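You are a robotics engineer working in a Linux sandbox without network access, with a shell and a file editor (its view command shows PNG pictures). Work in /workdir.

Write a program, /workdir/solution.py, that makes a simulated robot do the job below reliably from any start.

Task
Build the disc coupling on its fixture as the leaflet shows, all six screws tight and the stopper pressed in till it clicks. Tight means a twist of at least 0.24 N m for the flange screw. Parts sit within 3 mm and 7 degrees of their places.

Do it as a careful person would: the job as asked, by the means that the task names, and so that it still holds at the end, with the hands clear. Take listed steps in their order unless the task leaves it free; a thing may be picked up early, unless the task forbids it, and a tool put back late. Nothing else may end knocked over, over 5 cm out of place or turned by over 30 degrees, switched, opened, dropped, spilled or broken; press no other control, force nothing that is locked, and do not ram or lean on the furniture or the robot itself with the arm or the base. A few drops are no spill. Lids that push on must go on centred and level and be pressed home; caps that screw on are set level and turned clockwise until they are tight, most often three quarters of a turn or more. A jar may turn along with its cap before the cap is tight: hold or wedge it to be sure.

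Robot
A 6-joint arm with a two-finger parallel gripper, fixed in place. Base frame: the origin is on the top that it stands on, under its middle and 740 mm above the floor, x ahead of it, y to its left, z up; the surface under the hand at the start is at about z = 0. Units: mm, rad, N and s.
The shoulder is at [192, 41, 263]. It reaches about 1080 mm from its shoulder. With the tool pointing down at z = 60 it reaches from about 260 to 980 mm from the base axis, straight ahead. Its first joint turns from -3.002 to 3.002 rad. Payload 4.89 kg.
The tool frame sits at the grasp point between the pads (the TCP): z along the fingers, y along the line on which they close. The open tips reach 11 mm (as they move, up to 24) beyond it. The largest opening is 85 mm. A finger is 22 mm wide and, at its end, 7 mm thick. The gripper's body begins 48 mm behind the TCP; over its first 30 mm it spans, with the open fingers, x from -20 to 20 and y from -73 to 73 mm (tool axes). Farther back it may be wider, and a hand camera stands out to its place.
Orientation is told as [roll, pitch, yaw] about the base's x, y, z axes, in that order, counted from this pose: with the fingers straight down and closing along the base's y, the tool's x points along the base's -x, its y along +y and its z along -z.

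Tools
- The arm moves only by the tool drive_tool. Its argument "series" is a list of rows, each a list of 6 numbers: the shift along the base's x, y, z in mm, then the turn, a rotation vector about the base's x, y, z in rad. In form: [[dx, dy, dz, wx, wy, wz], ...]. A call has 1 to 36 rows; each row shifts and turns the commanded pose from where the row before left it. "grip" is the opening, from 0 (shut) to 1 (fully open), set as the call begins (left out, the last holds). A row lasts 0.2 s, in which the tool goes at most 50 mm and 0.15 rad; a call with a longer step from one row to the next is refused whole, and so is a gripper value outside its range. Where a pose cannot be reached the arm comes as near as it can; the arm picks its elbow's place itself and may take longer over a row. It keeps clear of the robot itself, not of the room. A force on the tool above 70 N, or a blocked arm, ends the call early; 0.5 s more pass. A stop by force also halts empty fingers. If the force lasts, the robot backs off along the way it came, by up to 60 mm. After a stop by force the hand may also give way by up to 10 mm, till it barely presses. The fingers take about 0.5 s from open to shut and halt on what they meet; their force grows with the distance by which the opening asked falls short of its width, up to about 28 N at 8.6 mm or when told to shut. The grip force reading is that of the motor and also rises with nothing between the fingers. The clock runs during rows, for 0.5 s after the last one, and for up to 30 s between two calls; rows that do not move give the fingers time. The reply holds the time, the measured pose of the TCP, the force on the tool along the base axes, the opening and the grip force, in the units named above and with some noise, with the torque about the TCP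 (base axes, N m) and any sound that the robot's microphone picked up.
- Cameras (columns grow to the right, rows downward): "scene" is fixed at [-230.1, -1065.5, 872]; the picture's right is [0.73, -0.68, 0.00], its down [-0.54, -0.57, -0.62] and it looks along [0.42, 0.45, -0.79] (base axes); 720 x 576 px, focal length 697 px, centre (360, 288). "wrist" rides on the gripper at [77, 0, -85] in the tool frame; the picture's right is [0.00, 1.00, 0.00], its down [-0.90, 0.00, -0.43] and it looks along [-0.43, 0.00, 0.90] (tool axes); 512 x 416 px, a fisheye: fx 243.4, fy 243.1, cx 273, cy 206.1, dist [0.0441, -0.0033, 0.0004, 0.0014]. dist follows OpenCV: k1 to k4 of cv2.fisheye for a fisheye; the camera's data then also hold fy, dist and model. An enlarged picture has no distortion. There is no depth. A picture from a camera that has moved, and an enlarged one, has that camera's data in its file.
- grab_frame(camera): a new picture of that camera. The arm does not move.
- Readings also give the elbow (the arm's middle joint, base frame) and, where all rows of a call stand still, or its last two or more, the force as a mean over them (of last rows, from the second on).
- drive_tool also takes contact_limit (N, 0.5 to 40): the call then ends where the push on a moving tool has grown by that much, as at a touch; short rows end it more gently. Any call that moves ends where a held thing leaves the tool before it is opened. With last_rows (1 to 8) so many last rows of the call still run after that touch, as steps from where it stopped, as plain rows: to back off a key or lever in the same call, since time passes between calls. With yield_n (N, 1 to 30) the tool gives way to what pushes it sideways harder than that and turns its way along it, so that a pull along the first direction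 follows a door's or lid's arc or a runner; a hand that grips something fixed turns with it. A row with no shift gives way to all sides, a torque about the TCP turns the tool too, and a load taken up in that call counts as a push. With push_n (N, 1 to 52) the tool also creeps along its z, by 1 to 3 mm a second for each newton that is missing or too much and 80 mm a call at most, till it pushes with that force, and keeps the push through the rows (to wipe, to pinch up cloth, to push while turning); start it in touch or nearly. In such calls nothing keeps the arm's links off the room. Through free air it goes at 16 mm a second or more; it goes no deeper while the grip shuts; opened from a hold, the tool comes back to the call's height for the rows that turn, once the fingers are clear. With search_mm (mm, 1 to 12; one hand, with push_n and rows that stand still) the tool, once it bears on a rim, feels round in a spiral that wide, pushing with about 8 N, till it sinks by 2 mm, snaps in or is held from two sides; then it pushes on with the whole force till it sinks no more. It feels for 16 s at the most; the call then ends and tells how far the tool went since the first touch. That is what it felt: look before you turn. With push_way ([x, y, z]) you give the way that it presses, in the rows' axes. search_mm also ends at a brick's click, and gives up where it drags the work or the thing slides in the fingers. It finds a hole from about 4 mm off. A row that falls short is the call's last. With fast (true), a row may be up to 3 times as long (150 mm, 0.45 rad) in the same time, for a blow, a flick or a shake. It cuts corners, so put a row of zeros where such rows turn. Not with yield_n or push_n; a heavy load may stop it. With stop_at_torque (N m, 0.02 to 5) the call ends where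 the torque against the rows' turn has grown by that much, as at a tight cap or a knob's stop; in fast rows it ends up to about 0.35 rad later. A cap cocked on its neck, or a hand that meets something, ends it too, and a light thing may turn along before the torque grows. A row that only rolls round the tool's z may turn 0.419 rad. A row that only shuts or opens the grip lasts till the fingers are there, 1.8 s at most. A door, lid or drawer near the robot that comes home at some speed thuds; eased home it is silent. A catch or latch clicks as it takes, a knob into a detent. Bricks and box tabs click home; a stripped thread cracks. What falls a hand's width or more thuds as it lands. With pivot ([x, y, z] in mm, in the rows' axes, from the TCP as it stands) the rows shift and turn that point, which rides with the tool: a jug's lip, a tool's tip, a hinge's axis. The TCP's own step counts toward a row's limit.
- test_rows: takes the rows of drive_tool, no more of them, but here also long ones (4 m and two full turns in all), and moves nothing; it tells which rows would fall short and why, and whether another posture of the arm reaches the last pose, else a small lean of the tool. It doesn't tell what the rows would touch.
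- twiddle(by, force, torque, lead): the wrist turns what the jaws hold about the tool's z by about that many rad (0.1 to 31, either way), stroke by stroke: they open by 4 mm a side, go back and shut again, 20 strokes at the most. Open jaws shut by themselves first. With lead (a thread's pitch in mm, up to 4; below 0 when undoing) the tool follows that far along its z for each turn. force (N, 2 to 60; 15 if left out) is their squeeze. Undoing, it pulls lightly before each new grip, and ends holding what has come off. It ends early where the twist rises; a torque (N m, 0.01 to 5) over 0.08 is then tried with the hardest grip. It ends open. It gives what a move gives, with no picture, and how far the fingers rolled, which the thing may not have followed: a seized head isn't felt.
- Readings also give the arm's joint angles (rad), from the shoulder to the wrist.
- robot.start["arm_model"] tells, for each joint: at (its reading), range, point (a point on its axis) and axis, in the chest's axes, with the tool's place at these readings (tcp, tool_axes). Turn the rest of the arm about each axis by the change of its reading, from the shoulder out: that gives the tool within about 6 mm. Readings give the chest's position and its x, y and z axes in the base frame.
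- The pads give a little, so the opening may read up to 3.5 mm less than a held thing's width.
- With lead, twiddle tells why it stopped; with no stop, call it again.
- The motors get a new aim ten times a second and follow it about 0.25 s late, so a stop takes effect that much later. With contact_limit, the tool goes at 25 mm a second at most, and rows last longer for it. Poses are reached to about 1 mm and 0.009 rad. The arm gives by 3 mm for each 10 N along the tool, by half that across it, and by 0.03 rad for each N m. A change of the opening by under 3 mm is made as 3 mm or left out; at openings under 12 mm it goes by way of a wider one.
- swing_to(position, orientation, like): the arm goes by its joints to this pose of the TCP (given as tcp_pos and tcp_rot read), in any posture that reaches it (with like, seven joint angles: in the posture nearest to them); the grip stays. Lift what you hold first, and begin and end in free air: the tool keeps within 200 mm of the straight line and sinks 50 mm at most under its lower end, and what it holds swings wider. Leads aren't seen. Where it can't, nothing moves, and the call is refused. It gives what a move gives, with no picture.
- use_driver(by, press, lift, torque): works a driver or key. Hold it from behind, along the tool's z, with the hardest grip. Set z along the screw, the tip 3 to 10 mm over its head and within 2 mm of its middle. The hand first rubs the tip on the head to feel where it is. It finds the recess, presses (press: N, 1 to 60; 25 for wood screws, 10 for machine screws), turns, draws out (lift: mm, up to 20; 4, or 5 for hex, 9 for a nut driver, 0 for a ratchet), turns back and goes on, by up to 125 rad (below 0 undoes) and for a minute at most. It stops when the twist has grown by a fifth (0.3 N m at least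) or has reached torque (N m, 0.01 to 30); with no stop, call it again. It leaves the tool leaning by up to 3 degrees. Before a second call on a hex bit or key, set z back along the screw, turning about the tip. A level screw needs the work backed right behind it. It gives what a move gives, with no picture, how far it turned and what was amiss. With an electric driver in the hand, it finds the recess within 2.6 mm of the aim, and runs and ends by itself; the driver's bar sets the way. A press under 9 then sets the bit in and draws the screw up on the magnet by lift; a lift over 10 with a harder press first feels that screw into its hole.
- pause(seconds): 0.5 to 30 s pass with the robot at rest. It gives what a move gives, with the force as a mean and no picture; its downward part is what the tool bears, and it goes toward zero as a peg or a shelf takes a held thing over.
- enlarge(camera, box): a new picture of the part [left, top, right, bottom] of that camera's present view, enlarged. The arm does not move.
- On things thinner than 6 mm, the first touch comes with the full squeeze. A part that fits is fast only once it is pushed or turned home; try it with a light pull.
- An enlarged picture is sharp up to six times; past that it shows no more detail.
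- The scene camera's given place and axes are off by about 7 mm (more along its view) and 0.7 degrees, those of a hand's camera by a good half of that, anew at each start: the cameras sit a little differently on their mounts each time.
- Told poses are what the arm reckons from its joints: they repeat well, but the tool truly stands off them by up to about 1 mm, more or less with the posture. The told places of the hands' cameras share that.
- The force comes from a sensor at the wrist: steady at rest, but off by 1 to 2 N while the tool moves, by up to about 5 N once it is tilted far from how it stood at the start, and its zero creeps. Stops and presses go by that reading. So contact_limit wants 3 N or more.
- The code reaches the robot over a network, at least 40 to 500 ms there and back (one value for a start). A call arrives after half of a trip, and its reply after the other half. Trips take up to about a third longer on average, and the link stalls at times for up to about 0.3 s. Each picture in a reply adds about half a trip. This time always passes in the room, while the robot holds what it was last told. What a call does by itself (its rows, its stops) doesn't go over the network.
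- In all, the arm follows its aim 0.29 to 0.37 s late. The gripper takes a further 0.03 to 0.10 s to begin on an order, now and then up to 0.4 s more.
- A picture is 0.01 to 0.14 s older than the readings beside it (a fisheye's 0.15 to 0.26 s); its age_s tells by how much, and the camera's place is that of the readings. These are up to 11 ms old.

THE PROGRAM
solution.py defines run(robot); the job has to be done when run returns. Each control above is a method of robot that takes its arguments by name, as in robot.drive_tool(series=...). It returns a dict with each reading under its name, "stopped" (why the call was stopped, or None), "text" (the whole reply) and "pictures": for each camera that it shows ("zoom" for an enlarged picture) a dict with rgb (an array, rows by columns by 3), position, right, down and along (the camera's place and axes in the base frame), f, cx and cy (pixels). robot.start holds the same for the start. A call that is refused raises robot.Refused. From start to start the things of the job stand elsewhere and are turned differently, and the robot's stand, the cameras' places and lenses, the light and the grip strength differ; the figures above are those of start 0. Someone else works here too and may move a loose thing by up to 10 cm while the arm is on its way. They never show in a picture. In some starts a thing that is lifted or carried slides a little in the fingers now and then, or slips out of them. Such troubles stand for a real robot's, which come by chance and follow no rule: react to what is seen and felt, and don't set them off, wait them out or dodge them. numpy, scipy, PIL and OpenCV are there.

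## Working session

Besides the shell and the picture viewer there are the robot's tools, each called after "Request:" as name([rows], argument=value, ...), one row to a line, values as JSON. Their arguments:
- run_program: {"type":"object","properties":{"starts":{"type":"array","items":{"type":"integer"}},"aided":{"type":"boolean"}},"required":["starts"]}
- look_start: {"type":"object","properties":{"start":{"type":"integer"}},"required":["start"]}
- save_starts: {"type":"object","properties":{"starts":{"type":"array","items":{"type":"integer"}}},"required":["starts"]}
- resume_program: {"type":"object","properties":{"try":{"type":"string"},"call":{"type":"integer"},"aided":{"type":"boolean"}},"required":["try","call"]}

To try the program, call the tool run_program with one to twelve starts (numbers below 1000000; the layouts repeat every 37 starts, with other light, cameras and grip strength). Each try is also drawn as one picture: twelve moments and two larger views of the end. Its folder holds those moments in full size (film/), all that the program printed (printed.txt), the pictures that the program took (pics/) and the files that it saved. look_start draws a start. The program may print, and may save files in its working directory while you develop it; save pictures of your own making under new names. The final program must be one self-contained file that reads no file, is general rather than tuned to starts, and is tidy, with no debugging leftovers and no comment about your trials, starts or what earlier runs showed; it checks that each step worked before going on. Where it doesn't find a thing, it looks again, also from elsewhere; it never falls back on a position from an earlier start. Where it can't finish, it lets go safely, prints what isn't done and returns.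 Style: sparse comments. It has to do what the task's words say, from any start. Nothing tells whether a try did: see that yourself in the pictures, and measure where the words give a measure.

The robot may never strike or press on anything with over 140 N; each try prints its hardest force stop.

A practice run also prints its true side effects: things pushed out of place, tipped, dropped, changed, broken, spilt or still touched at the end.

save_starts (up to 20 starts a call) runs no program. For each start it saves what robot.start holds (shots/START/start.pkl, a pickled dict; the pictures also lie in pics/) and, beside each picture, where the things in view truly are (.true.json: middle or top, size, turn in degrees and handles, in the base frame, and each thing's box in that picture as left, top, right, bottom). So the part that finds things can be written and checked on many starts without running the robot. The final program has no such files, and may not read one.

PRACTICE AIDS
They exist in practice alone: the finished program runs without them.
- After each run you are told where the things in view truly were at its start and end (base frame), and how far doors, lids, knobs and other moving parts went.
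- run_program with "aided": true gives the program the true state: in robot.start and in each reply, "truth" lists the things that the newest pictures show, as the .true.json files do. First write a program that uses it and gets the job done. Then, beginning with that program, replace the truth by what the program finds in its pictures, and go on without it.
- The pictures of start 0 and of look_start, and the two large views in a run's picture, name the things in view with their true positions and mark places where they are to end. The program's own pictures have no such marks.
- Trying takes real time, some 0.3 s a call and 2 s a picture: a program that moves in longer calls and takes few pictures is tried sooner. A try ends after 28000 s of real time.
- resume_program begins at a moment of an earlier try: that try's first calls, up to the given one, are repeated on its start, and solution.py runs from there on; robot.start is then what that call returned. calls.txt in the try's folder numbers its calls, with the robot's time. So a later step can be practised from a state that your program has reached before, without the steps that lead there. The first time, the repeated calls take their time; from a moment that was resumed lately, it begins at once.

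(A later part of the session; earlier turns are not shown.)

```bash
cd /workdir; cat src/c_vision.py src/d_arm.py
```

```text
# ---------------------------------------------------------------- pictures and model fitting

# How far, in pixels, each round of a fit looks for an edge.
FAR, CLOSE = (5, 4, 3, 2, 2, 1.5, 1.5), (8, 6, 5, 4, 3, 2, 2, 1.5, 1.5)


class View:
    """An enlarged wrist picture; mount is where the camera truly sits on the tool."""

    def __init__(self, picture, mount, width):
        self.rgb = np.ascontiguousarray(picture['rgb'][..., :3], np.uint8)
        self.size = np.array(self.rgb.shape[1::-1])
        self.f = float(picture['f'])
        self.centre = np.array([picture['cx'], picture['cy']], float)
        u, _, v = np.linalg.svd(np.column_stack([picture[k] for k in ('right', 'down', 'along')]))
        self.tool = frame(picture['position'], u @ v) @ inv(MOUNT)
        self.C, self.width = self.tool @ mount, width
        self.hand = Thing('hand', self.tool, hand_shape(width))
        self._maps = {}

    @property
    def eye(self):
        return self.C[:3, 3]

    def project(self, P):
        q = (np.asarray(P, float) - self.eye) @ self.C[:3, :3]
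        return q[..., :2] / np.maximum(q[..., 2:], 1e-3) * self.f + self.centre

    def inside(self, uv, margin=0):
        return ((uv >= margin) & (uv <= self.size - 1 - margin)).all(-1)

    def scale(self, point):
        """Pixels to the millimetre at a point."""
        return self.f / np.maximum((point - self.eye) @ self.C[:3, 2], 1.0)

    def hidden(self, P, blockers):
        hidden = np.zeros(len(P), bool)
        lifted = P + 0.8 * unit(self.eye - P)
        for thing in [*blockers, self.hand]:
            local = inv(thing.T)
            hidden |= thing.shape.hides(carry(local, lifted), carry(local, self.eye), 0.4 * (thing is self.hand))
        return hidden

    @cached_property
    def labels(self):
        """The colour class of each pixel, judged against the green mat."""
        L = np.log(cv2.GaussianBlur(self.rgb.astype(np.float32), (0, 0), 1.5) + 6)
        green, warm, value = L[..., 1] - (L[..., 0] + L[..., 2]) / 2, L[..., 0] - L[..., 2], L.mean(2)
        mat = (green > 0.11) & (green < 0.25) & (np.abs(warm) < 0.3)
        green0, warm0, value0 = (np.median(x[mat]) for x in (green, warm, value)) if mat.mean() > 0.03 \
            else (0.15, 0.0, np.median(value))
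        return np.select([(green < -0.25) & (warm > 0.3), warm > warm0 + 0.5, warm < warm0 - 0.5, value < value0 - 0.9,
                          (np.abs(green - green0) < 0.42 * green0) & (np.abs(warm - warm0) < 0.2)],
                         [RED, WARM, BLUE, DARK, MAT], GREY).astype(np.uint8)

    @cached_property
    def open_labels(self):
        """The labels without the part of the picture that the open fingers reach into."""
        v, u = np.mgrid[:self.size[1], :self.size[0]]
        a, b, c = MOUNT[:3, :3].T @ [1.0, 0.0, 0.66]
        return self.labels * (a * (u - self.centre[0]) + b * (v - self.centre[1]) + c * self.f > 0)

    def labels_at(self, P, blockers=()):
        uv = self.project(P)
        seen = self.inside(uv) & ~self.hidden(P, blockers)
        u, v = np.round(uv * seen[:, None]).astype(int).T
        return self.labels[v, u] * seen

    @cached_property
    def tone(self):
        """The picture with its darks stretched, so that edges count alike in light and shade."""
        return np.sqrt(cv2.GaussianBlur(self.rgb.astype(np.float32), (0, 0), 0.9) + 6) * 20

    def slopes(self):
        dx, dy = (cv2.Sobel(self.tone, cv2.CV_32F, *d, scale=0.125) for d in ((1, 0), (0, 1)))
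        return [(a * b).sum(2) for a, b in ((dx, dx), (dx, dy), (dy, dy))]

    @cached_property
    def grain(self):
        xx, _, yy = self.slopes()
        return max(2.0, 3.2 * float(np.sqrt(np.median(xx + yy))))

    def oriented(self, blur):
        """For eight directions, how near each pixel is to an edge that runs across it."""
        if blur not in self._maps:
            (xx, xy, yy), maps = self.slopes(), []
            for a in np.arange(8) * np.pi / 8:
                across = xx * float(np.cos(a) ** 2) + xy * float(np.sin(2 * a)) + yy * float(np.sin(a) ** 2)
                edge = cv2.blur(np.maximum(3 * across - 2 * (xx + yy), 0) / (xx + yy + self.grain ** 2), (3, 3))
                edge = cv2.dilate(edge, np.ones((2 * blur + 1,) * 2, np.uint8))
                maps.append((cv2.GaussianBlur(edge, (0, 0), 0.5 + 0.6 * blur) * 255).astype(np.uint8))
            self._maps[blur] = np.pad(np.stack(maps), ((0, 0), (1, 1), (1, 1)))
        return self._maps[blur]

    def edge_offsets(self, uv, normal, sigma):
        """For each point, the offset to the likeliest edge along its normal, and that edge's strength."""
        reach = int(3 * sigma) + 3
        s = np.arange(-reach, reach + 1)
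        along = normal[:, ::-1] * [-1, 1]
        Q = uv[:, None, None] + s[:, None, None] * normal[:, None, None] + \
            np.array([[-2.0], [0.0], [2.0]]) * along[:, None, None]
        profile = sample(self.tone, Q).mean(2)
        g = np.linalg.norm(profile[:, 2:] - profile[:, :-2], axis=2) / 2
        a, b, c = g[:, :-2], g[:, 1:-1], g[:, 2:]
        peak = (b > a) & (b >= c)
        offset = s[2:-2] + np.where(peak, 0.5 * (a - c) / np.minimum(a - 2 * b + c, -1e-6), 0)
        strength = peak * b ** 2 / (b ** 2 + (0.7 * self.grain) ** 2)
        liking = strength * np.sqrt(b / (b.max(1, keepdims=True) + 1e-6)) * np.exp(-0.5 * (offset / sigma) ** 2)
        best = np.arange(len(uv)), liking.argmax(1)
        return offset[best], strength[best]


def fisheye(q, dist):
    r = np.maximum(np.linalg.norm(q[..., :2], axis=-1, keepdims=True), 1e-9)
    t = np.arctan2(r, q[..., 2:])
    return q[..., :2] / r * t * (1 + sum(k * t ** (2 * i + 2) for i, k in enumerate(dist)))


def sample(image, uv):
    flat_uv = np.asarray(uv, np.float32).reshape(-1, 2)
    rows = -(-len(flat_uv) // 1024) or 1
    grid = np.resize(flat_uv if len(flat_uv) else np.zeros((1, 2), np.float32), (rows, 1024, 2))
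    out = cv2.remap(image, grid, None, cv2.INTER_LINEAR, borderMode=cv2.BORDER_REPLICATE)
    return out.reshape(rows * 1024, -1)[:len(flat_uv)].reshape(np.shape(uv)[:-1] + image.shape[2:])


def traced(view, shapes, T, blockers=()):
    """The visible edge points of things placed in frame T: world points, pixels, normals, weights."""
    found = []
    for thing in shapes:
        pose = T @ thing.T
        P, way, weight = thing.shape.outline(carry(inv(pose), view.eye))
        P, way = carry(pose, P), way @ pose[:3, :3].T
        uv = view.project(P)
        keep = view.inside(uv, 4)
        others = [Thing(o.kind, T @ o.T, o.shape) for o in shapes if o is not thing]
        keep[keep] = ~view.hidden(P[keep], others + list(blockers))
        along = unit(view.project(P[keep] + 0.1 * way[keep]) - uv[keep])
        found.append((P[keep], uv[keep], along[:, ::-1] * [-1, 1], weight[keep]))
    return [np.concatenate(part) for part in zip(*found)]


def model(kind):
    return [Thing(kind, np.eye(4))]


def search(view, shapes, poses, reach, blockers=(), blur=2, keep=1, ways=np.eye(3)[:2]):
    """Slides each pose along two ways within reach (mm); gives the best as (score, pose)."""
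    maps, found = view.oriented(blur), [(0.0, poses[0])]
    for T in poses:
        P, uv, normal, weight = traced(view, shapes, T, blockers)
        if len(P) < 12:
            continue
        middle = P.mean(0)
        every = max(1, len(P) // 160)
        P, uv, normal, weight = P[::every], uv[::every], normal[::every], weight[::every]
        step = 1.2 * blur / view.scale(middle)
        g = np.arange(-np.ceil(reach / step), np.ceil(reach / step) + 1) * step
        d = np.stack(np.meshgrid(g, g), -1).reshape(-1, 2)
        d = d[np.linalg.norm(d, axis=1) <= reach + step]
        slope = np.stack([view.project(P + e) - uv for e in ways])
        at = np.clip(uv + 1.5 + (d @ slope.reshape(2, -1)).reshape(len(d), -1, 2), 0, view.size + 1).astype(int)
        bins = np.round(np.arctan2(normal[:, 1], normal[:, 0]) * 8 / np.pi).astype(int) % 8
        score = maps[bins, at[..., 1], at[..., 0]] @ weight / (weight.sum() + 3) / 255
        k = score.argmax()
        found.append((float(score[k]), shifted(T, d[k] @ ways)))
    return sorted(found, key=lambda f: -f[0])[:keep]


def measured(view, shapes, T, blockers, sigma):
    """Edge points, their pixels' slopes to a shift, and the offsets, strengths and weights of the edges found."""
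    P, uv, normal, weight = traced(view, shapes, T, blockers)
    G = np.column_stack([((view.project(P + 0.01 * e) - uv) * normal).sum(1) / 0.01 for e in np.eye(3)])
    return (P, G, *view.edge_offsets(uv, normal, sigma), weight)


def solved(rows, prior, away, sigma):
    """One robust least-squares step, and the share of the outline that then lies on edges."""
    J, offset, strength, weight = (np.concatenate(part) for part in zip(*rows))
    d = np.zeros(len(away))
    for _ in range(4):
        w = weight * strength / (1 + ((offset - J @ d) / (0.6 * sigma)) ** 2) ** 2
        d = np.linalg.solve(J.T @ (J * w[:, None]) + prior, J.T @ (w * offset) - prior @ away)
    return d, float(weight @ (strength * (np.abs(offset - J @ d) < 2.0)) / (weight.sum() + 3))


def refine(views, shapes, T, loose, blockers=(), axes=np.eye(3), sigmas=CLOSE):
    """Fits the pose to the pictures' edges; loose is how far it may shift along and turn about the axes."""
    anchor = T
    stiffness = np.kron(np.eye(2), axes.T) / np.maximum(loose, 1e-5)[:, None]
    score = 0.0
    for sigma in sigmas:
        rows = [(np.hstack([G, np.cross(P - T[:3, 3], G)]), *rest)
                for P, G, *rest in (measured(view, shapes, T, blockers, sigma) for view in views)]
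        if sum(len(row[1]) for row in rows) < 12:
            return T, 0.0
        d, score = solved(rows, 6.0 * stiffness.T @ stiffness, gap(anchor, T), sigma)
        T = nudged(T, d)
    return T, score


def calibrated(mount, pad_views, sights, sigmas):
    """The camera's mount that best explains the finger pads and the (thing, views) pairs on the table."""
    loose = np.r_[[4.0] * 3, [0.008] * 3, [100.0, 100.0, 1.0] * len(sights)]
    for sigma in sigmas:
        pairs = [(view, -1, Thing('pads', view.tool, pad_shape(view.width))) for view in pad_views]
        pairs += [(view, k, thing) for k, (thing, views) in enumerate(sights) for view in views]
        rows = []
        for view, k, thing in pairs:
            view.C = view.tool @ mount
            P, G, offset, strength, weight = measured(view, [thing], np.eye(4), (), sigma)
            J, R = np.zeros((len(P), len(loose))), view.tool[:3, :3]
            J[:, :6] = -np.hstack([G @ R, np.cross(P - view.eye, G) @ R])
            if k >= 0:
                J[:, 6 + 3 * k:9 + 3 * k] = np.column_stack([G[:, :2], np.cross(P - thing.T[:3, 3], G)[:, 2]])
            rows.append((J, offset, strength, weight))
        away = np.r_[gap(MOUNT, mount), np.zeros(len(loose) - 6)]
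        d, score = solved(rows, np.diag(6.0 / loose ** 2), away, sigma)
        mount = nudged(mount, d[:6])
        for (thing, _), (x, y, yaw) in zip(sights, d[6:].reshape(-1, 3)):
            thing.T = nudged(thing.T, np.array([x, y, 0, 0, 0, yaw]))
    return mount, score


# ---------------------------------------------------------------- the arm

DOWN = np.diag([-1.0, 1.0, -1.0])
FIRST_AXIS = np.array([60.0, 0.0, 263.0])
UPPER_ARM, FOREARM, WRIST_OFFSET, WRIST_LINK, TOOL_LENGTH = 425.0, 392.0, 134.0, 100.0, 242.1
JOINT_LOW = np.array([-2.9, -1.5, 0.16, -1.05, 0.3, -2.98])
JOINT_HIGH = np.array([2.9, 1.85, 2.55, 4.6, 2.84, 2.98])


def solve_arm(T):
    """Joint angles (elbow up) and the centres of elbow and wrist joints, or None out of reach."""
    x, z = T[:3, 0], T[:3, 2]
    wrist = T[:3, 3] - TOOL_LENGTH * z
    w = wrist - FIRST_AXIS
    if np.hypot(w[0], w[1]) < 2 * WRIST_OFFSET:
        return None
    q1 = azimuth(w) - np.arcsin(WRIST_OFFSET / np.hypot(w[0], w[1]))
    out, side = heading(q1), heading(q1 + TAU / 4)
    link = unit(np.cross(z, side))
    far, high = (w - WRIST_LINK * link) @ out, (w - WRIST_LINK * link)[2]
    bend = (far ** 2 + high ** 2 - UPPER_ARM ** 2 - FOREARM ** 2) / (2 * UPPER_ARM * FOREARM)
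    if abs(bend) > 1:
        return None
    q3 = np.arccos(bend)
    q2 = np.arctan2(far, high) - np.arctan2(FOREARM * np.sin(q3), UPPER_ARM + FOREARM * bend)
    q4 = q2 + q3 + np.arctan2(link[2], link @ out)
    q5 = np.arccos(np.clip(z @ side, -1, 1))
    q6 = np.arctan2(np.cross(-link, x) @ z, -link @ x)
    elbow = FIRST_AXIS + UPPER_ARM * (np.sin(q2) * out + np.cos(q2) * UP)
    second = wrist - WRIST_LINK * link
    return np.array([q1, q2, q3, q4, q5, q6]), np.array([elbow, second - WRIST_OFFSET * side, second, wrist])


def allowed(q):
    """Within the joints' ranges, and with the elbow clear of the mast that stands behind the arm."""
    mast = np.interp(q[1], [0.48, 0.72, 0.85, 0.9, 0.95], [-1.87, -2.0, -2.12, -2.22, -2.9])
    return bool(((q > JOINT_LOW) & (q < JOINT_HIGH)).all() and q[0] > mast)


def reachable(T):
    found = solve_arm(T)
    return found is not None and allowed(found[0])


def rolled(T, a):
    return T @ frame([0, 0, 0], turn(UP * a))


def swung(T, a):
    """The pose after a turn of the first joint."""
    return frame(FIRST_AXIS) @ flat(0, 0, 0, a) @ frame(-FIRST_AXIS) @ T


def steps_between(A, B, step, twist):
    """Poses from A to B on a straight line, the last joint turning the way that its range allows."""
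    d = B[:3, 3] - A[:3, 3]
    lean = turn_of(swing(A[:3, 2], B[:3, 2])) if angle(A[:3, 2], B[:3, 2]) > 1e-5 else np.zeros(3)
    roll = yaw_of(inv(frame(B[:3, 3], turn(lean) @ A[:3, :3])) @ B)

    def at(t, roll):
        return rolled(frame(A[:3, 3] + t * d, turn(t * lean) @ A[:3, :3]), t * roll)
    joints = [solve_arm(at(t, roll)) for t in np.linspace(0, 1, 2 + int(abs(roll) * 2 + norm(d) / 150))]
    last = np.array([j[0][5] for j in joints if j is not None])
    if len(last) > 1:
        roll += TAU * round((last[-1] - np.unwrap(last)[-1]) / TAU)
    n = int(max(1, np.ceil(norm(d) / step), np.ceil(np.hypot(norm(lean), roll) / twist)))
    return [at(t, roll) for t in np.linspace(0, 1, n + 1)[1:]]


class Arm:
    """Rows move the commanded pose, so that pose (aim) is reckoned beside the measured one (T)."""

    def __init__(self, robot):
        self.robot = robot
        self.mount, self.clicked = MOUNT, False
        self.lens = robot.start['pictures']['wrist']
        self.read(robot.start)
        self.aim, self.agreed = self.T, 1

    def read(self, reply):
        self.reply = reply
        self.T = frame(reply['tcp_pos'], Rotation.from_euler('xyz', reply['tcp_rot']).as_matrix() @ DOWN)
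        self.width = reply['width']
        self.force = np.array(reply.get('mean force', reply['contact_force']), float)
        self.torque = np.array(reply['torque'], float)
        self.roll = reply['joint angles'][-1]
        self.clicked |= any(line.startswith('heard') and ('snap' in line or 'click' in line)
                            for line in reply.get('text', '').split('\n'))
        return reply

    def run(self, poses, free=False, **options):
        """One row to each pose. Gives True when all rows ran."""
        for k in range(0, len(poses), 36):
            rows, aim = [], self.aim
            for T in poses[k:k + 36]:
                row = gap(aim, T)
                row = np.r_[row[:3].round(1), row[3:].round(3)]
                rows.append([float(v) for v in row])
                aim = nudged(aim, row)
            reply = self.read(self.robot.drive_tool(series=rows, **options))
            options.pop('grip', None)
            self.aim, off = aim, gap(aim, self.T)
            short = reply['stopped'] or 'out of reach' in reply['text']
            if short or 'search_mm' in options:
                self.aim, self.agreed = self.T, 0
            elif 'push_n' in options:
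                self.aim, self.agreed = shifted(aim, UP * off[2]), 0
            elif free:
                self.agreed = 1 if norm(off[:3]) > 1.6 or norm(off[3:]) > 0.015 else self.agreed + 1
                self.aim = nudged(aim, off / min(self.agreed, 5))
            if short:
                return False
        return True

    def follow(self, poses, step=45.0, twist=0.14, rest=0, **options):
        path = [self.aim]
        for T in poses:
            path += steps_between(path[-1], T, step, twist)
        return self.run(path[1:] + path[-1:] * rest, **options)

    def grip(self, width, rest=3):
        self.run([self.aim] * rest, grip=float(np.clip(width / 85.1, 0, 1)))

    def zoom(self, points, margin=4.0):
        """An enlarged wrist picture that holds these points, or None if they are out of view."""
        q = carry(inv(self.T @ self.mount), points)
        lens = self.lens
        uv = fisheye(q, lens['dist']) * [lens['f'], lens['fy']] + [lens['cx'], lens['cy']]
        size = np.array(lens['rgb'].shape[1::-1])
        pad = margin * lens['f'] / np.linalg.norm(q, axis=1).min()
        middle, half = (uv.max(0) + uv.min(0)) / 2, max(np.ptp(uv, axis=0).max() / 2 + pad, 43)
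        if not ((middle > 15) & (middle < size - 15)).all():
            return None
        return self.enlarge([*np.maximum(middle - half, 0), *np.minimum(middle + half, size)])

    def enlarge(self, box):
        reply = self.robot.enlarge(camera='wrist', box=[int(round(v)) for v in box])
        return View(reply['pictures']['zoom'], self.mount, self.width)
```

```bash
cd /workdir; cat src/e_survey.py src/f_plan.py
```

```text
# ---------------------------------------------------------------- finding things

class Grid:
    """Square cells on the table, round the origin of frame T and along its axes."""

    def __init__(self, T, cell, half=750.0):
        self.cell, self.n = cell, int(2 * half / cell)
        self.T = T @ frame([-half, -half, -T[2, 3]])
        i, j = np.mgrid[:self.n, :self.n]
        self.points = carry(self.T, np.dstack([j, i, 0 * i]) * cell)

    def thrown(self, view, image, z):
        """The image as it lies on the level z."""
        lens = np.array([[view.f, 0, view.centre[0]], [0, view.f, view.centre[1]], [0, 0, 1]])
        plane = np.column_stack([self.T[:3, :2] * self.cell, self.T[:3, 3] + UP * z - view.eye])
        return cv2.warpPerspective(image, lens @ view.C[:3, :3].T @ plane, (self.n, self.n),
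                                   flags=cv2.INTER_NEAREST | cv2.WARP_INVERSE_MAP)

    def mean(self, image, r0, r1):
        """The mean over a ring round each cell."""
        k = int(r1 / self.cell)
        r = np.hypot(*np.mgrid[-k:k + 1, -k:k + 1]) * self.cell
        kernel = ((r >= r0) & (r <= r1)).astype(np.float32)
        return cv2.filter2D(image, -1, kernel / kernel.sum())

    def cell_of(self, P):
        return carry(inv(self.T), P)[:, :2] / self.cell

    def within(self, point, radius):
        return np.hypot(self.points[..., 0] - point[0], self.points[..., 1] - point[1]) < radius

    def footprint(self, thing, margin, levels=None):
        """The cells within margin of the thing at any of these levels."""
        near = self.within(thing.middle, thing.shape.radius + margin)
        levels = np.arange(0, thing.corners[:, 2].max() + 3, 6.0) if levels is None else np.array(levels)
        near[near] = (thing.distance(self.points[near] + levels[:, None, None] * UP) < margin).any(0)
        return near


# For each kind: colours, their level, a ring that shows them, a ring that does not, the turn that repeats it.
SIGNS = {'fixture': ((GREY, WARM), 9, (0, 50), (70, 95), TAU),
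         'rack': ((WARM,), 23, (0, 68), (86, 100), TAU / 2),
         'holder': ((GREY, DARK, RED), 30, (0, 28), (45, 60), TAU / 4),
         'thick hub': ((GREY,), 14, (14, 44), (49, 58), TAU / 3),
         'thin hub': ((BLUE,), 8, (14, 44), (49, 58), TAU / 3),
         'disc': ((GREY, DARK, WARM), 12, (24, 40), (0, 16), TAU / 3),
         'stopper': ((WARM,), 15, (0, 11), (16, 22), 0),
         'screw': ((DARK,), 8, (0, 7), (22, 30), TAU),
         'bush': ((GREY,), 11, (4, 9), (13, 18), 0)}
# How a small part lies on its side: the tilt of its axis, and a point on the axis with its height.
LYING = {'screw': (1.36, -3.0, 8.0), 'bush': (TAU / 4, 8.0, 9.5), 'stopper': (1.15, 10.0, 12.7)}


def lying(kind, point, head, tilt=None, rise=0.0):
    usual, along, height = LYING[kind]
    T = flat(point[0], point[1], height + rise, head) @ frame([0, 0, 0], turn([0, tilt or usual, 0]))
    return T @ frame(-along * UP)


def is_near_big(point, others):
    return any(t.distance(point[None])[0] < 24 for t in others if t.shape.radius > 30)


def rest_poses(kind, point, others):
    """Groups of poses in which a thing of this kind may rest at the point."""
    heads = np.arange(0, TAU, 0.2)
    if kind == 'screw':
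        rests = [(None, 0)] + [(1.83, 1.5), (1.0, 6.0), (None, 9.0)] * is_near_big(point + UP * 6, others)
        return [[lying(kind, point, head, *rest) for head in heads] for rest in rests] + \
            [[frame(point + UP * HEAD_TOP, DOWN)]]
    turns = np.arange(0, SIGNS[kind][4] or 0.01, 0.08)
    groups = [[flat(point[0], point[1], 0, a) for a in turns]]
    if kind in LYING:
        groups.append([lying(kind, point, head) for head in heads])
    if kind == 'stopper':
        groups.append([frame(point + UP * 18, DOWN)])
    return groups


def is_propped(screw, others):
    """True if something bears a lying screw both near its head and along its shank, and nothing passes through it."""
    along, r = np.r_[7, 1, -3:-28:-3], np.r_[6.5, 9, [3.8] * 9]
    axis = carry(screw.T, along[:, None] * UP)
    under, inside = (np.min([P[:, 2], *(t.distance(P) for t in others)], axis=0)
                     for P in (axis - (r[:, None] + 1.2) * UP, axis))
    return (under[:3] < 1.5).any() and (under[3:] < 1.5).any() and (inside > 0.5 * r - 2).all()


def likeness(views, thing, others):
    """1 where the thing's marks have its colour and, for a small one, the mat shows round it; else less."""
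    def share(P, colours):
        seen = np.concatenate([view.labels_at(P, [thing] * (thing.kind != 'key') + others) for view in views])
        return (np.isin(seen, colours).sum() + 0.5) / ((seen > 0).sum() + 1)
    like = min(1.0, 0.1 + 1.6 * share(carry(thing.T, thing.shape.marks), [thing.shape.colour]))
    if thing.shape.radius < 30 and thing.middle[2] < 20:
        r = thing.shape.radius + 8
        P = thing.middle + np.stack(np.meshgrid(*[np.linspace(-r, r, 17)] * 2, [0]), -1).reshape(-1, 3)
        like *= min(1.0, 0.3 + share(P[np.abs(thing.distance(P) - 7) < 3.5] * [1, 1, 0], [MAT]))
    if thing.kind == 'screw' and abs(thing.T[2, 2]) < 0.8 and not is_propped(thing, others):
        like *= 0.75
    return like


def best_views(views, point, radius, count):
    """The views that show a place best, each from another spot."""
    rated, chosen = [], []
    for view in views:
        P = point + ring(radius, 0, 8)
        share = view.inside(view.project(P), 3)
        share = (share & ~view.hidden(P, ())).mean() if share.any() else 0
        if share > 0.45:
            rated.append((share ** 3 * min(view.scale(point), 2.0) * unit(view.eye - point)[2] ** 3, view))
    for _, view in sorted(rated, key=lambda r: -r[0]):
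        if all(norm(view.eye - other.eye) > 20 for other in chosen):
            chosen.append(view)
    return chosen[:count]


def fitted(views, kind, poses, reach, others, loose, keep=3):
    """The best fit of edges and colours that starts from these poses, as (score, thing)."""
    fits, near = [], views[0].scale(poses[0][:3, 3]) > 3.5
    for _, T in search(views[0], model(kind), poses, reach, others, 5 if near else 2 + (reach > 15), keep):
        T, score = refine(views, model(kind), T, np.array(loose), others, sigmas=CLOSE if near else FAR)
        fits.append((score * likeness(views, Thing(kind, T), others), Thing(kind, T)))
    return max(fits, key=lambda fit: fit[0])


def best_rest(views, kind, point, others):
    """The likeliest way in which a thing of this kind rests near the point, the usual way tried first."""
    best = (-1.0, None)
    for k, poses in enumerate(rest_poses(kind, point, others)):
        give = 0.12 if kind == 'screw' and k else 0.003
        loose = [9, 9, 0.3 + 15 * give, give, give, 0.3]
        score, thing = fitted(views, kind, poses, 6 + 0.35 * SIGNS[kind][2][1], others, loose)
        best = max(best, (score - (0.05 if kind == 'screw' else 0.12) * (k > 0), thing), key=lambda fit: fit[0])
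        if best[0] > (0.85 if kind == 'screw' else 0.68):
            break
    return best


def beside(point, things, reach=110):
    return [t for t in things if t.distance(point[None])[0] < reach]


def clash(a, b):
    if a.kind == b.kind:
        return norm(a.middle - b.middle) < 14
    return not {a.kind, b.kind} & {'key', 'rack'} and b.distance(a.middle[None])[0] < 1


def find(kind, views, grid, known, count, odds):
    """Things of a kind beside those that are known, the best first; odds weighs each cell of the grid."""
    if kind == 'key':
        return find_key(views, grid, known, odds)
    colours, level, inner, outer, _ = SIGNS[kind]
    labels = np.array([grid.thrown(view, view.open_labels, level) for view in views])
    share = (np.isin(labels, colours).sum(0) / np.maximum((labels > 0).sum(0), 1)).astype(np.float32)
    for thing in known:
        if kind != 'screw' or thing.kind != 'fixture':
            share[grid.footprint(thing, 1.5, [min(level, thing.corners[:, 2].max() - 1)])] = 0
    response = (grid.mean(share, *inner) - grid.mean(share, *outer)) * odds
    found = []

    def keep(score, thing):
        score *= sample(odds, grid.cell_of(thing.middle[None]))[0]
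        if score > 0.36 and not any(clash(thing, other) for other in known):
            rivals = [fit for fit in found if clash(thing, fit[1])]
            if all(score > fit[0] for fit in rivals):
                found[:] = [fit for fit in found if fit not in rivals] + [(score, thing)]
    for rack in [t for t in known if t.kind == 'rack' and kind == 'screw']:
        for hole in carry(rack.T, RACK_HOLES):
            chosen = best_views(views, hole, 20, 3)
            if chosen:
                keep(*fitted(chosen, kind, [frame(hole + UP * 10)], 3, beside(hole, known), [2, 2, 2, .05, .05, 1e-3]))
    for _ in range(2 * count + (6 if inner[1] < 20 else 2)):
        at = np.unravel_index(response.argmax(), response.shape)
        if response[at] < 0.15 or sum(score > 0.75 for score, _ in found) >= count:
            break
        point = grid.points[at]
        response[grid.within(point, max(inner[1] + 4, 18))] = 0
        chosen = best_views(views, point + UP * level, inner[1] + 14, 3)
        if chosen:
            keep(*best_rest(chosen, kind, point, beside(point, known)))
    return sorted(found, key=lambda fit: -fit[0])[:count]


def red_patch(view, point):
    """The pixels of the large red patches near a point."""
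    red = cv2.morphologyEx((view.labels == RED).astype(np.uint8), cv2.MORPH_OPEN, np.ones((3, 3), np.uint8))
    uv = np.argwhere(red)[:, ::-1]
    uv = uv[np.linalg.norm(uv - view.project(point), axis=1) < 85 * view.scale(point)]
    patch = ndimage.label(red)[0][uv[:, 1], uv[:, 0]]
    sizes = np.bincount(patch, minlength=1)
    return uv[sizes[patch] > 0.1 * sizes.max()]


def key_misfit(view, patch, R, tips):
    """For many poses of the key: how ill the handle fills the red patch, and the shaft the dark streak."""
    (balls, r), ways = SHAPES['key'].cushions[0], ring(1, 0, 16)[:, :2].T
    P = np.vstack([balls, UP * 81]) @ R.transpose(0, 2, 1) + tips[:, None]
    scale = view.scale(P)[..., None]
    off = ((view.project(P) @ ways + r * scale).max(1) - (patch @ ways).max(0)) / scale.mean(1)
    shaft = np.array([-16, -11, -7, 0, 3, 7, 12, 20, 30, 40, 50, 60, 70])
    uv = view.project(tips[:, None] + R[:, None, :, 2] * shaft[:, None])
    u, v = np.clip(uv.round().astype(int), 0, view.size - 1).T
    wrong = (np.isin(view.labels[v, u].T, (DARK, RED)) != (shaft >= 0)) & view.inside(uv)
    return np.log1p(np.abs(off)).mean(1) + wrong.mean(1)


def key_fit(views, T, along, spread, others, axes=np.eye(3)):
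    """The key's pose as (score, thing), sought within a spread of shifts and turns about a place on its axis."""
    patches = [(view, red_patch(view, carry(T, UP * KEY_GRIP))) for view in views]
    patches = [(view, patch) for view, patch in patches if len(patch) > 150]
    chance, spread, d = np.random.default_rng(0), np.array(spread), np.zeros((1, 6))
    pivot = T @ frame(UP * along)
    for share in (1, 1, 0.5, 0.25, 0.12, 0.06, 0.03):
        d = np.vstack([d, chance.choice(d, 3000) * (share < 1) + chance.normal(size=(3000, 6)) * spread * share])
        R = Rotation.from_rotvec(d[:, 3:] @ axes.T).as_matrix() @ T[:3, :3]
        tips = pivot[:3, 3] + d[:, :3] @ axes.T - R[:, :, 2] * along
        cost = sum(key_misfit(*seen, R, tips) for seen in patches) + 0.1 * np.maximum(-tips[:, 2], 0)
        d = d[np.argsort(cost + 0.004 * ((d / spread) ** 2).sum(1))[:30]]
    shapes, fits = [Thing('key', frame(-UP * along))], []
    for start, give in ((pivot, 0.007), (nudged(pivot, (d[0].reshape(2, 3) @ axes.T).ravel()), 0.1)):
        T, score = refine(views, shapes, start, np.minimum(spread, [3, 3, 3, give, give, 0.1]), others, axes, FAR)
        key = Thing('key', T @ shapes[0].T)
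        fits.append((score * likeness(views, key, others), key))
    return fits[1] if fits[1][0] > fits[0][0] + 0.03 else fits[0]


def key_rest(views, point, others):
    """The best of all poses of the key that have its handle near the point."""
    view = views[0]
    ray = view.C[:3, :3] @ np.r_[red_patch(view, point).mean(0) - view.centre, view.f]
    point = view.eye + ray * (point - view.eye)[2] / ray[2]
    fits = [key_fit(views, frame(point - UP * KEY_GRIP), KEY_GRIP, [3, 3, 30, 1, 1, 1], others, swing(UP, -ray))]
    for a in np.arange(4) * TAU / 4:
        T = fits[0][1].T @ frame(UP * KEY_GRIP, turn([a, 0, 0])) @ frame(-UP * KEY_GRIP)
        fits.append(key_fit(views, T, KEY_GRIP, [2, 2, 6, 0.15, 0.15, 0.15], others))
    return max(fits, key=lambda fit: fit[0])


def find_key(views, grid, known, odds):
    """The key, where pictures from two spots or more agree on something red."""
    signs = [np.select([view.open_labels == RED, view.open_labels > 0], [1, -1]).astype(np.float32) for view in views]
    levels, found = np.arange(12, 110, 15.0), []
    votes = np.array([grid.mean(sum(grid.thrown(*seen, z) for seen in zip(views, signs)), 0, 6) * odds for z in levels])
    for _ in range(3):
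        k, *at = np.unravel_index(votes.argmax(), votes.shape)
        point = grid.points[tuple(at)] + UP * levels[k]
        chosen = [view for view in best_views(views, point, 60, 3) if len(red_patch(view, point)) > 150]
        if votes.max() > 0.6 and len(chosen) > 1:
            score, key = key_rest(chosen, point, beside(point, known))
            if score > 0.6 and sample(odds, grid.cell_of(carry(key.T, UP[None] * KEY_GRIP)))[0] > 0:
                found.append((score, key))
        votes[:, grid.within(point, 90)] = 0
    return sorted(found, key=lambda fit: -fit[0])[:1]


def held_key(view, key, others):
    """The key's (score, pose) in the hand; the pads keep its handle flat between them."""
    hold = inv(view.tool) @ key.T
    k = np.abs(hold[1, :2]).argmax()
    hold = frame(hold[:3, 3] * [1, 0, 1], swing(hold[:3, k], [0, hold[1, k], 0]) @ hold[:3, :3])
    spread = [6, 0.3, 6, 0.003, 0.2, 0.003]
    score, key = key_fit([view], view.tool @ hold, KEY_GRIP, spread, others, view.tool[:3, :3])
    return score, key.T


def held_part(view, thing, others):
    """A part's (score, pose) in the hand. A picture hardly tells its distance, so a slide is sought along the pads."""
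    shapes, (_, closing, along) = model(thing.kind), view.tool[:3, :3].T
    across = unit(np.cross(closing, thing.middle - view.eye))
    axes, loose = np.column_stack([across, closing, np.cross(across, closing)]), np.array([1, .3, .2, .01, .02, .01])
    best, score = refine([view], shapes, thing.T, loose, others, axes)
    if score < 0.65:
        pivot = carry(thing.T, UP * GRASPS[thing.kind][2])
        poses = [frame(pivot, turn(closing * a)) @ frame(-pivot) @ thing.T for a in np.arange(-8, 9) * 0.05]
        for _, T in search(view, shapes, poses, 8, others, 5, 3, np.array([along, 0.1 * closing])):
            T, rival = refine([view], shapes, T, loose, others, axes)
            if rival > score + 0.15:
                best, score = T, rival
< truncated lines 284-345 >
...-z[2], 0.7 * least, most)
    tool = frame(point + x * np.sign(x[2]) * (11 - inset) - z * (tip_reach(width) - depth),
                 np.column_stack([x, closing, z]))
    oblique = max(0.8 - unit(carry(tool, MOUNT[:3, 3]) - point)[2], 0)
    return Grip(tool, width, opening, lean_cost(lean_of(tool)) + 8 * oblique + 25 * abs(closing[2]))


def tip_shows(hold):
    """True if the camera sees past the handle to the tip of a key that is held like this."""
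    eye = carry(inv(hold), MOUNT[:3, 3])
    return not SHAPES['key'].hides((3.1 * unit(eye * [1, 1, 0]) + UP * 4)[None], eye, 0.0)[0]


def key_grips(key):
    """By the handle's sides or else by its ends, the leans counted from straight behind."""
    point, (x, y, z), found = carry(key.T, UP * KEY_GRIP), key.T[:3, :3].T, []
    by_sides = (16.0, 34.0, 12.0, 28.5 if z[2] > 0.8 else 17.0, 40.0)
    for closing, sizes, extra in ((y, by_sides, 0), (x, (72.0, 85.1, 3.0, 10.0, 40.0), 12)):
        for way in (closing, -closing) if abs(closing[2]) < 0.72 else ():
            down = unit(way * way[2] - UP)
            leans = np.arctan2(np.cross(z, down) @ way, -z @ down) + np.arange(-22, 23) * 0.113
            for grip in (grip_at(point, way, lean, *sizes) for lean in leans[np.abs(leans) < 1.15]):
                found.append(grip._replace(cost=grip.cost + extra + 15 * (not tip_shows(inv(grip.tool) @ key.T))))
    return sorted(found, key=lambda grip: grip.cost)


def grips(thing, makeshift=False):
    """All ways to take hold of a thing, the plainest first; makeshift ones serve only to move it aside."""
    if thing.kind == 'key':
        return key_grips(thing)
    width, opening, along, least, most, sink = GRASPS[thing.kind]
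    point, axis = carry(thing.T, UP * along), thing.T[:3, 2]
    ways, leans, floor = [heading(a) for a in TURNS], np.arange(-6, 7) * 0.17, 0.0
    on_side = thing.kind in LYING and abs(axis[2]) < 0.8
    if thing.kind == 'disc':
        ways = [heading(yaw_of(thing.T) + TAU / 4 + a) for a in TURNS[::4]]
    elif on_side:
        across, leans = unit(np.cross(UP, axis)), np.arange(-10, 11) * 0.113
        ways = [side * turn(axis * roll) @ across for side in (1, -1) for roll in (0, 0.11, -0.11)]
        least, sink, floor = max(least, 1.5), 9.0, point[2] - width / 2

    def family(extra, point, ways, *sizes, leans=leans):
        found = [grip_at(point, way, lean, *sizes) for way in ways for lean in leans]
        return [grip._replace(cost=grip.cost + extra) for grip in found]
    found = family(0, point, ways, width, opening, least, most, sink, floor)
    if thing.kind in LYING:
        found += family(6, point, ways, width, width + 6, least, most, sink, floor)
    if makeshift and thing.kind in LYING and not on_side:
        between = [heading(a + TAU / 48) for a in TURNS]
        found += family(4, point, ways + between, width, width + 9, least, most, sink, leans=(0.6, 0.76, 0.93, 1.1))
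    if makeshift and thing.kind == 'screw' and on_side:
        aslant = [turn(axis * roll) @ way for way in ways[::3] for roll in (0.2, -0.2, 0.3, -0.3)]
        found += family(6, point, aslant, width, width + 6, 2.5, most, sink, floor)
        floor = min(floor, carry(thing.T, -UP * SHANK)[2] - 3)
        for along in (-15, -21):
            by_shank = family(10, carry(thing.T, UP * along), ways[::3], 7.6, 17.0, 2.0, 3.5, 4.5, floor)
            found += [grip for grip in by_shank if grip.tool[:3, 2] @ axis > -0.17]
        if 0 < axis[2] < 0.35:
            ends = [side * unit(axis * [1, 1, 0]) for side in (1, -1)]
            found += family(12, thing.middle - UP, ends, 35.3, 50.0, 1.0, 4.0, 9.0, floor)
    if makeshift and thing.kind in LYING:
        level = [grip for grip in found if abs(grip.tool[2, 0]) < 0.05]
        found += [grip._replace(tool=grip.tool @ frame([x, 0, 0]), cost=grip.cost + 5)
                  for grip in level for x in (-6.5, 6.5)]
    return sorted(found, key=lambda grip: grip.cost)


def release_width(width):
    return min(width + 11, 85.1)


@lru_cache(None)
def body_cloud(kind):
    shape = SHAPES[kind]
    lines = [np.linspace(a, b, 2 + int((b - a) / 14)) for a, b in zip(shape.lo, shape.hi)]
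    P = np.stack(np.meshgrid(*lines), -1).reshape(-1, 3)
    return P[shape.distance(P) < 8]


def within_reach(T):
    """The pose itself or, if it is too far out, the nearest towards the arm's base."""
    inward = unit((FIRST_AXIS - T[:3, 3]) * [1, 1, 0])
    return next((P for P in (shifted(T, inward * d) for d in range(0, 200, 8)) if reachable(P)), T)


def way_up(T, level, shun_mast):
    """Corners from a pose up to a level; near the mast the arm may swing away from it as it rises."""
    tops = [shifted(T, UP * d) for d in np.linspace(max(level - T[2, 3], 0), 0, 8)]
    found = solve_arm(tops[0])
    if not shun_mast or found is None or found[0][0] > -1.82:
        return [within_reach(tops[0])]
    return [next((P for P in tops if reachable(P)), T), swung(tops[0], -1.8 - found[0][0])]


class Room:
    """The things that are known, and a map of heights for all else."""

    def __init__(self, grid, height, things):
        self.grid, self.things, self.banned, self.daring = grid, things, [], 0.0
        self.leaflet = find_leaflet(height, grid)
        height[grid.footprint(self.leaflet, 20, np.arange(0, 260, 20.0))] = 0
        front = np.flatnonzero((height == 0).sum(0) > 20).max()
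        height[:, front - 3:] = 0
        self.height = height
        self.update()

    def update(self):
        for thing in self.things:
            self.height[self.grid.footprint(thing, 10 + 0.45 * thing.corners[:, 2].max())] = 0
        height = np.maximum(self.height, 140 * ndimage.binary_opening(self.height > 0, np.ones((6, 6))))
        self.maps = np.dstack([ndimage.distance_transform_edt(height <= z) * self.grid.cell
                               for z in np.r_[0, LEVELS[:-1]]]).astype(np.float32)

    def unknown(self, P):
        """How far each point is from all that the map holds."""
        i, j = np.clip(self.grid.cell_of(P).round().astype(int), 0, self.grid.n - 1).T
        return np.hypot(self.maps[j, i], np.maximum(P[:, 2:] - LEVELS, 0)).min(1)

    def crowding(self, P, rooms, skip=(), floor=0.0):
        """A cost for how near the points come to anything: BLOCKED or more if they lack their room."""
        low = (P[:, 2] - rooms).min() - floor
        spares = [max((self.unknown(P) - rooms).min() - 6, -5)] + [low] * int(low < 0)
        lo, hi = (P - rooms[:, None]).min(0), (P + rooms[:, None]).max(0)
        for thing in [*self.things, self.leaflet]:
            middle, reach = thing.middle, thing.shape.radius + 6
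            if thing not in skip and (middle > lo - reach).all() and (middle < hi + reach).all():
                near = ((P - middle) ** 2).sum(1) < (rooms + reach) ** 2
                if near.any():
                    spares.append((thing.distance(P[near]) - rooms[near]).min())
        spares = np.array(spares)
        return float((0.15 * np.clip(6 - spares, 0, 6) ** 2 + (spares < 0) * (BLOCKED - 10 * spares)).sum())

    def robot_cloud(self, tool, width, joints):
        P, rooms = hand_cloud(round(width))
        links = np.vstack([np.linspace(joints[0], joints[1], 6), joints[2:]])
        return np.vstack([carry(tool, P), links]), np.r_[rooms, np.full(len(links), 60.0)]

    def pose_cost(self, tool, widths, skip, rise, give=0.0):
        """What it costs to stand at a pose that is entered from above, and the last joint's angle there."""
        found, top = solve_arm(tool), shifted(tool, UP * rise)
        if found is None or not allowed(found[0]) or not reachable(top) or abs(found[0][5]) > 2.85:
            return 3 * BLOCKED, 0.0
        if found[0][0] < -1.8 and not reachable(shifted(tool, UP * (rise + 60))):
            return 3 * BLOCKED, 0.0
        cost = 6.0 * (not reachable(shifted(top, 14 * unit((tool[:3, 3] - FIRST_AXIS) * [1, 1, 0]))))
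        cost += 12.0 * sum(norm(gap(T, tool) * [1, 1, 1, 40, 40, 40]) < 14 for T in self.banned)
        for width in widths:
            if cost < BLOCKED:
                P, rooms = self.robot_cloud(tool, width, found[1])
                cost += self.crowding(P, rooms - give - self.daring, skip)
        return cost, found[0][5]

    def grip_cost(self, thing, grip, skip=(), give=0.0):
        widths = grip.width, grip.opening
        cost, roll = self.pose_cost(grip.tool, widths, (thing, *skip), hover_of(thing.kind) + 8, give)
        return cost + grip.cost, roll

    def can_grip(self, thing, skip=()):
        return any(self.grip_cost(thing, grip, skip)[0] < BLOCKED for grip in grips(thing, True))

    def dragging(self, thing):
        """The best pose for the shut finger tips on top of a thing and the way to draw it, or None."""
        P = carry(thing.T, thing.shape.edges[:, :3])
        crown, best = P[P[:, 2] > P[:, 2].max() - 0.4].mean(0), (BLOCKED / 2, None)
        others = [t for t in self.things if t is not thing] + [self.leaflet]
        for way in map(heading, TURNS):
            ahead = crown * [1, 1, 0] + UP * 6 + way * np.array([[18], [45], [70]])
            clear = np.min([self.unknown(ahead), *(t.distance(ahead) for t in others)], axis=0).clip(None, 40).mean()
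            jam = max(0.0, *(-t.distance(P + way * 10).min() for t in others))
            for side in (way, -way):
                tool = upright_tool(crown - 7 * way + UP * tip_reach(0), azimuth(side))
                cost = max(self.pose_cost(shifted(tool, way * s), (0,), (thing,), 40)[0] for s in (0, 24))
                best = min(best, (cost + 5 * jam - 2 * clear, (tool, way * 24)), key=lambda choice: choice[0])
        return best[1]

    def placing(self, thing, hold, width, targets, roll, memory, bound=BLOCKED, give=0.0):
        """The best target for a thing held like this, as (cost, pose); low targets are preferred."""
        best = (bound, None)
        for T in targets:
            tool = T @ inv(hold)
            cost = lean_cost(lean_of(tool)) + 0.5 * max(T[2, 3] - targets[0][2, 3], 0) * (thing.kind != 'key')
            if cost < best[0]:
                name = (tool[:3] * [30, 30, 30, 1.5]).round().astype(int).tobytes()
                if name not in memory:
                    memory[name] = self.pose_cost(tool, (width, release_width(width)), (thing,), 48, give)
                cost += memory[name][0] + 0.25 * abs(memory[name][1] - roll)
                best = min(best, (cost, T), key=lambda choice: choice[0])
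        return best

    def plan(self, things, targets, roll, skip=(), makeshift=False):
        """The best way to bring one of these things to one of the targets; its thing is None if there is none."""
        best, memory, choices = Plan(), {}, []
        ups = np.array([T[2, :3] for T in targets])
        for thing in things:
            bound = BLOCKED
            for grip in grips(thing, makeshift):
                turned = np.arccos(np.clip((ups @ (-grip.tool[:3, 2] @ thing.T[:3, :3])).max(), -1, 1))
                least = lean_cost(turned)
                if turned < (1.2 if makeshift else 0.95) and grip.cost + least < bound:
                    cost, grip_roll = self.grip_cost(thing, grip, skip)
                    cost += 0.25 * abs(grip_roll - roll)
                    bound = min(bound, cost + least + 25)
                    choices.append((cost + least, cost, grip_roll, thing, grip))
        for least, cost, grip_roll, thing, grip in sorted(choices, key=lambda choice: choice[0]):
            if least < best.cost:
                hold = inv(grip.tool) @ thing.T
                more, T = self.placing(thing, hold, grip.width, targets, grip_roll, memory, best.cost - cost)
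                best = best if T is None else Plan(cost + more, thing, grip, T)
        return best

    def handy(self, thing, poses, targets, count):
        """Those of the poses from which the thing could best go on to one of the targets."""
        was, rated = thing.T, []
        for thing.T in poses:
            rated.append((self.plan([thing], targets, 0.0).cost, thing.T))
        thing.T = was
        return [T for cost, T in sorted(rated, key=lambda r: r[0])[:count] if cost < BLOCKED]

    def free_spots(self, thing, count):
        """Open places on the table, in easy reach and apart from each other."""
        P = self.grid.points[::4, ::4].reshape(-1, 3)
        far = np.linalg.norm((P - FIRST_AXIS)[:, :2], axis=1)
        P = P[(far > 520) & (far < 750) & (self.height[::4, ::4].ravel() == 0)]
        P = P[np.abs(carry(inv(self.things[0].T), P)[:, :2]).max(1) < 270]
        clear = np.min([self.unknown(P)] + [t.distance(P + UP * 6) - 30 * (t.shape.radius > 75)
                                            for t in [*self.things, self.leaflet] if t is not thing], axis=0)
        worth = np.minimum(clear, 75 + thing.shape.radius) - 0.03 * np.linalg.norm(P - thing.middle, axis=1)
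        spots = []
        for k in np.argsort(-worth):
            if len(spots) < count and clear[k] > thing.shape.radius + 12 and all(norm(P[k] - p) > 70 for p in spots):
                spots.append(P[k])
        return spots

    def way_cost(self, corners, width, load, hold, bound):
        cargo = carry(hold, body_cloud(load.kind)) if load else np.zeros((0, 3))
        poses = corners[:1] + [T for a, b in zip(corners, corners[1:]) for T in steps_between(a, b, 24, 0.2)]
        worst = 0.0
        for T in poses:
            found = solve_arm(T)
            if found is None or not allowed(found[0]):
                worst = max(worst, 1.5 * BLOCKED)
            if found is not None:
                P, rooms = self.robot_cloud(T, width, found[1])
                worst = max(worst, self.crowding(np.vstack([P, carry(T, cargo)]),
                                                 np.r_[rooms, np.zeros(len(cargo))] + 10, (load,), 26))
            if worst >= bound:
                break
        return worst

    def route(self, start, goal, width, load=None, hold=None):
        """Corners of the lowest way that is clear: up, across and down, perhaps by way of an upright pose."""
        best = (np.inf, None)
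        for level, detour in [(z, None) for z in (0, 70, 90, 110, 135, 165, 200)] + \
                [(z, k) for z in (100, 135, 200, 260, 340) for k in range(4)]:
            up, down = (way_up(T, level, detour is not None) for T in (start, goal))
            a, b = up[-1], down[-1]
            middle = 0.3 * (a[:3, 3] + b[:3, 3]) + 0.4 * (self.things[0].middle * [1, 1, 0] + UP * max(level, a[2, 3]))
            righted = [within_reach(frame(middle, swing(T[:3, 2], -UP) @ T[:3, :3])) for T in (a, b)]
            corners = up + ([], righted[:1], righted[1:], righted)[detour or 0] + down[::-1]
            best = min(best, (self.way_cost(corners, width, load, hold, best[0]), corners), key=lambda way: way[0])
            if best[0] < BLOCKED:
                break
        return best[1] + [goal]


def hover_of(kind):
    return 55.0 if kind == 'key' else 38.0
```

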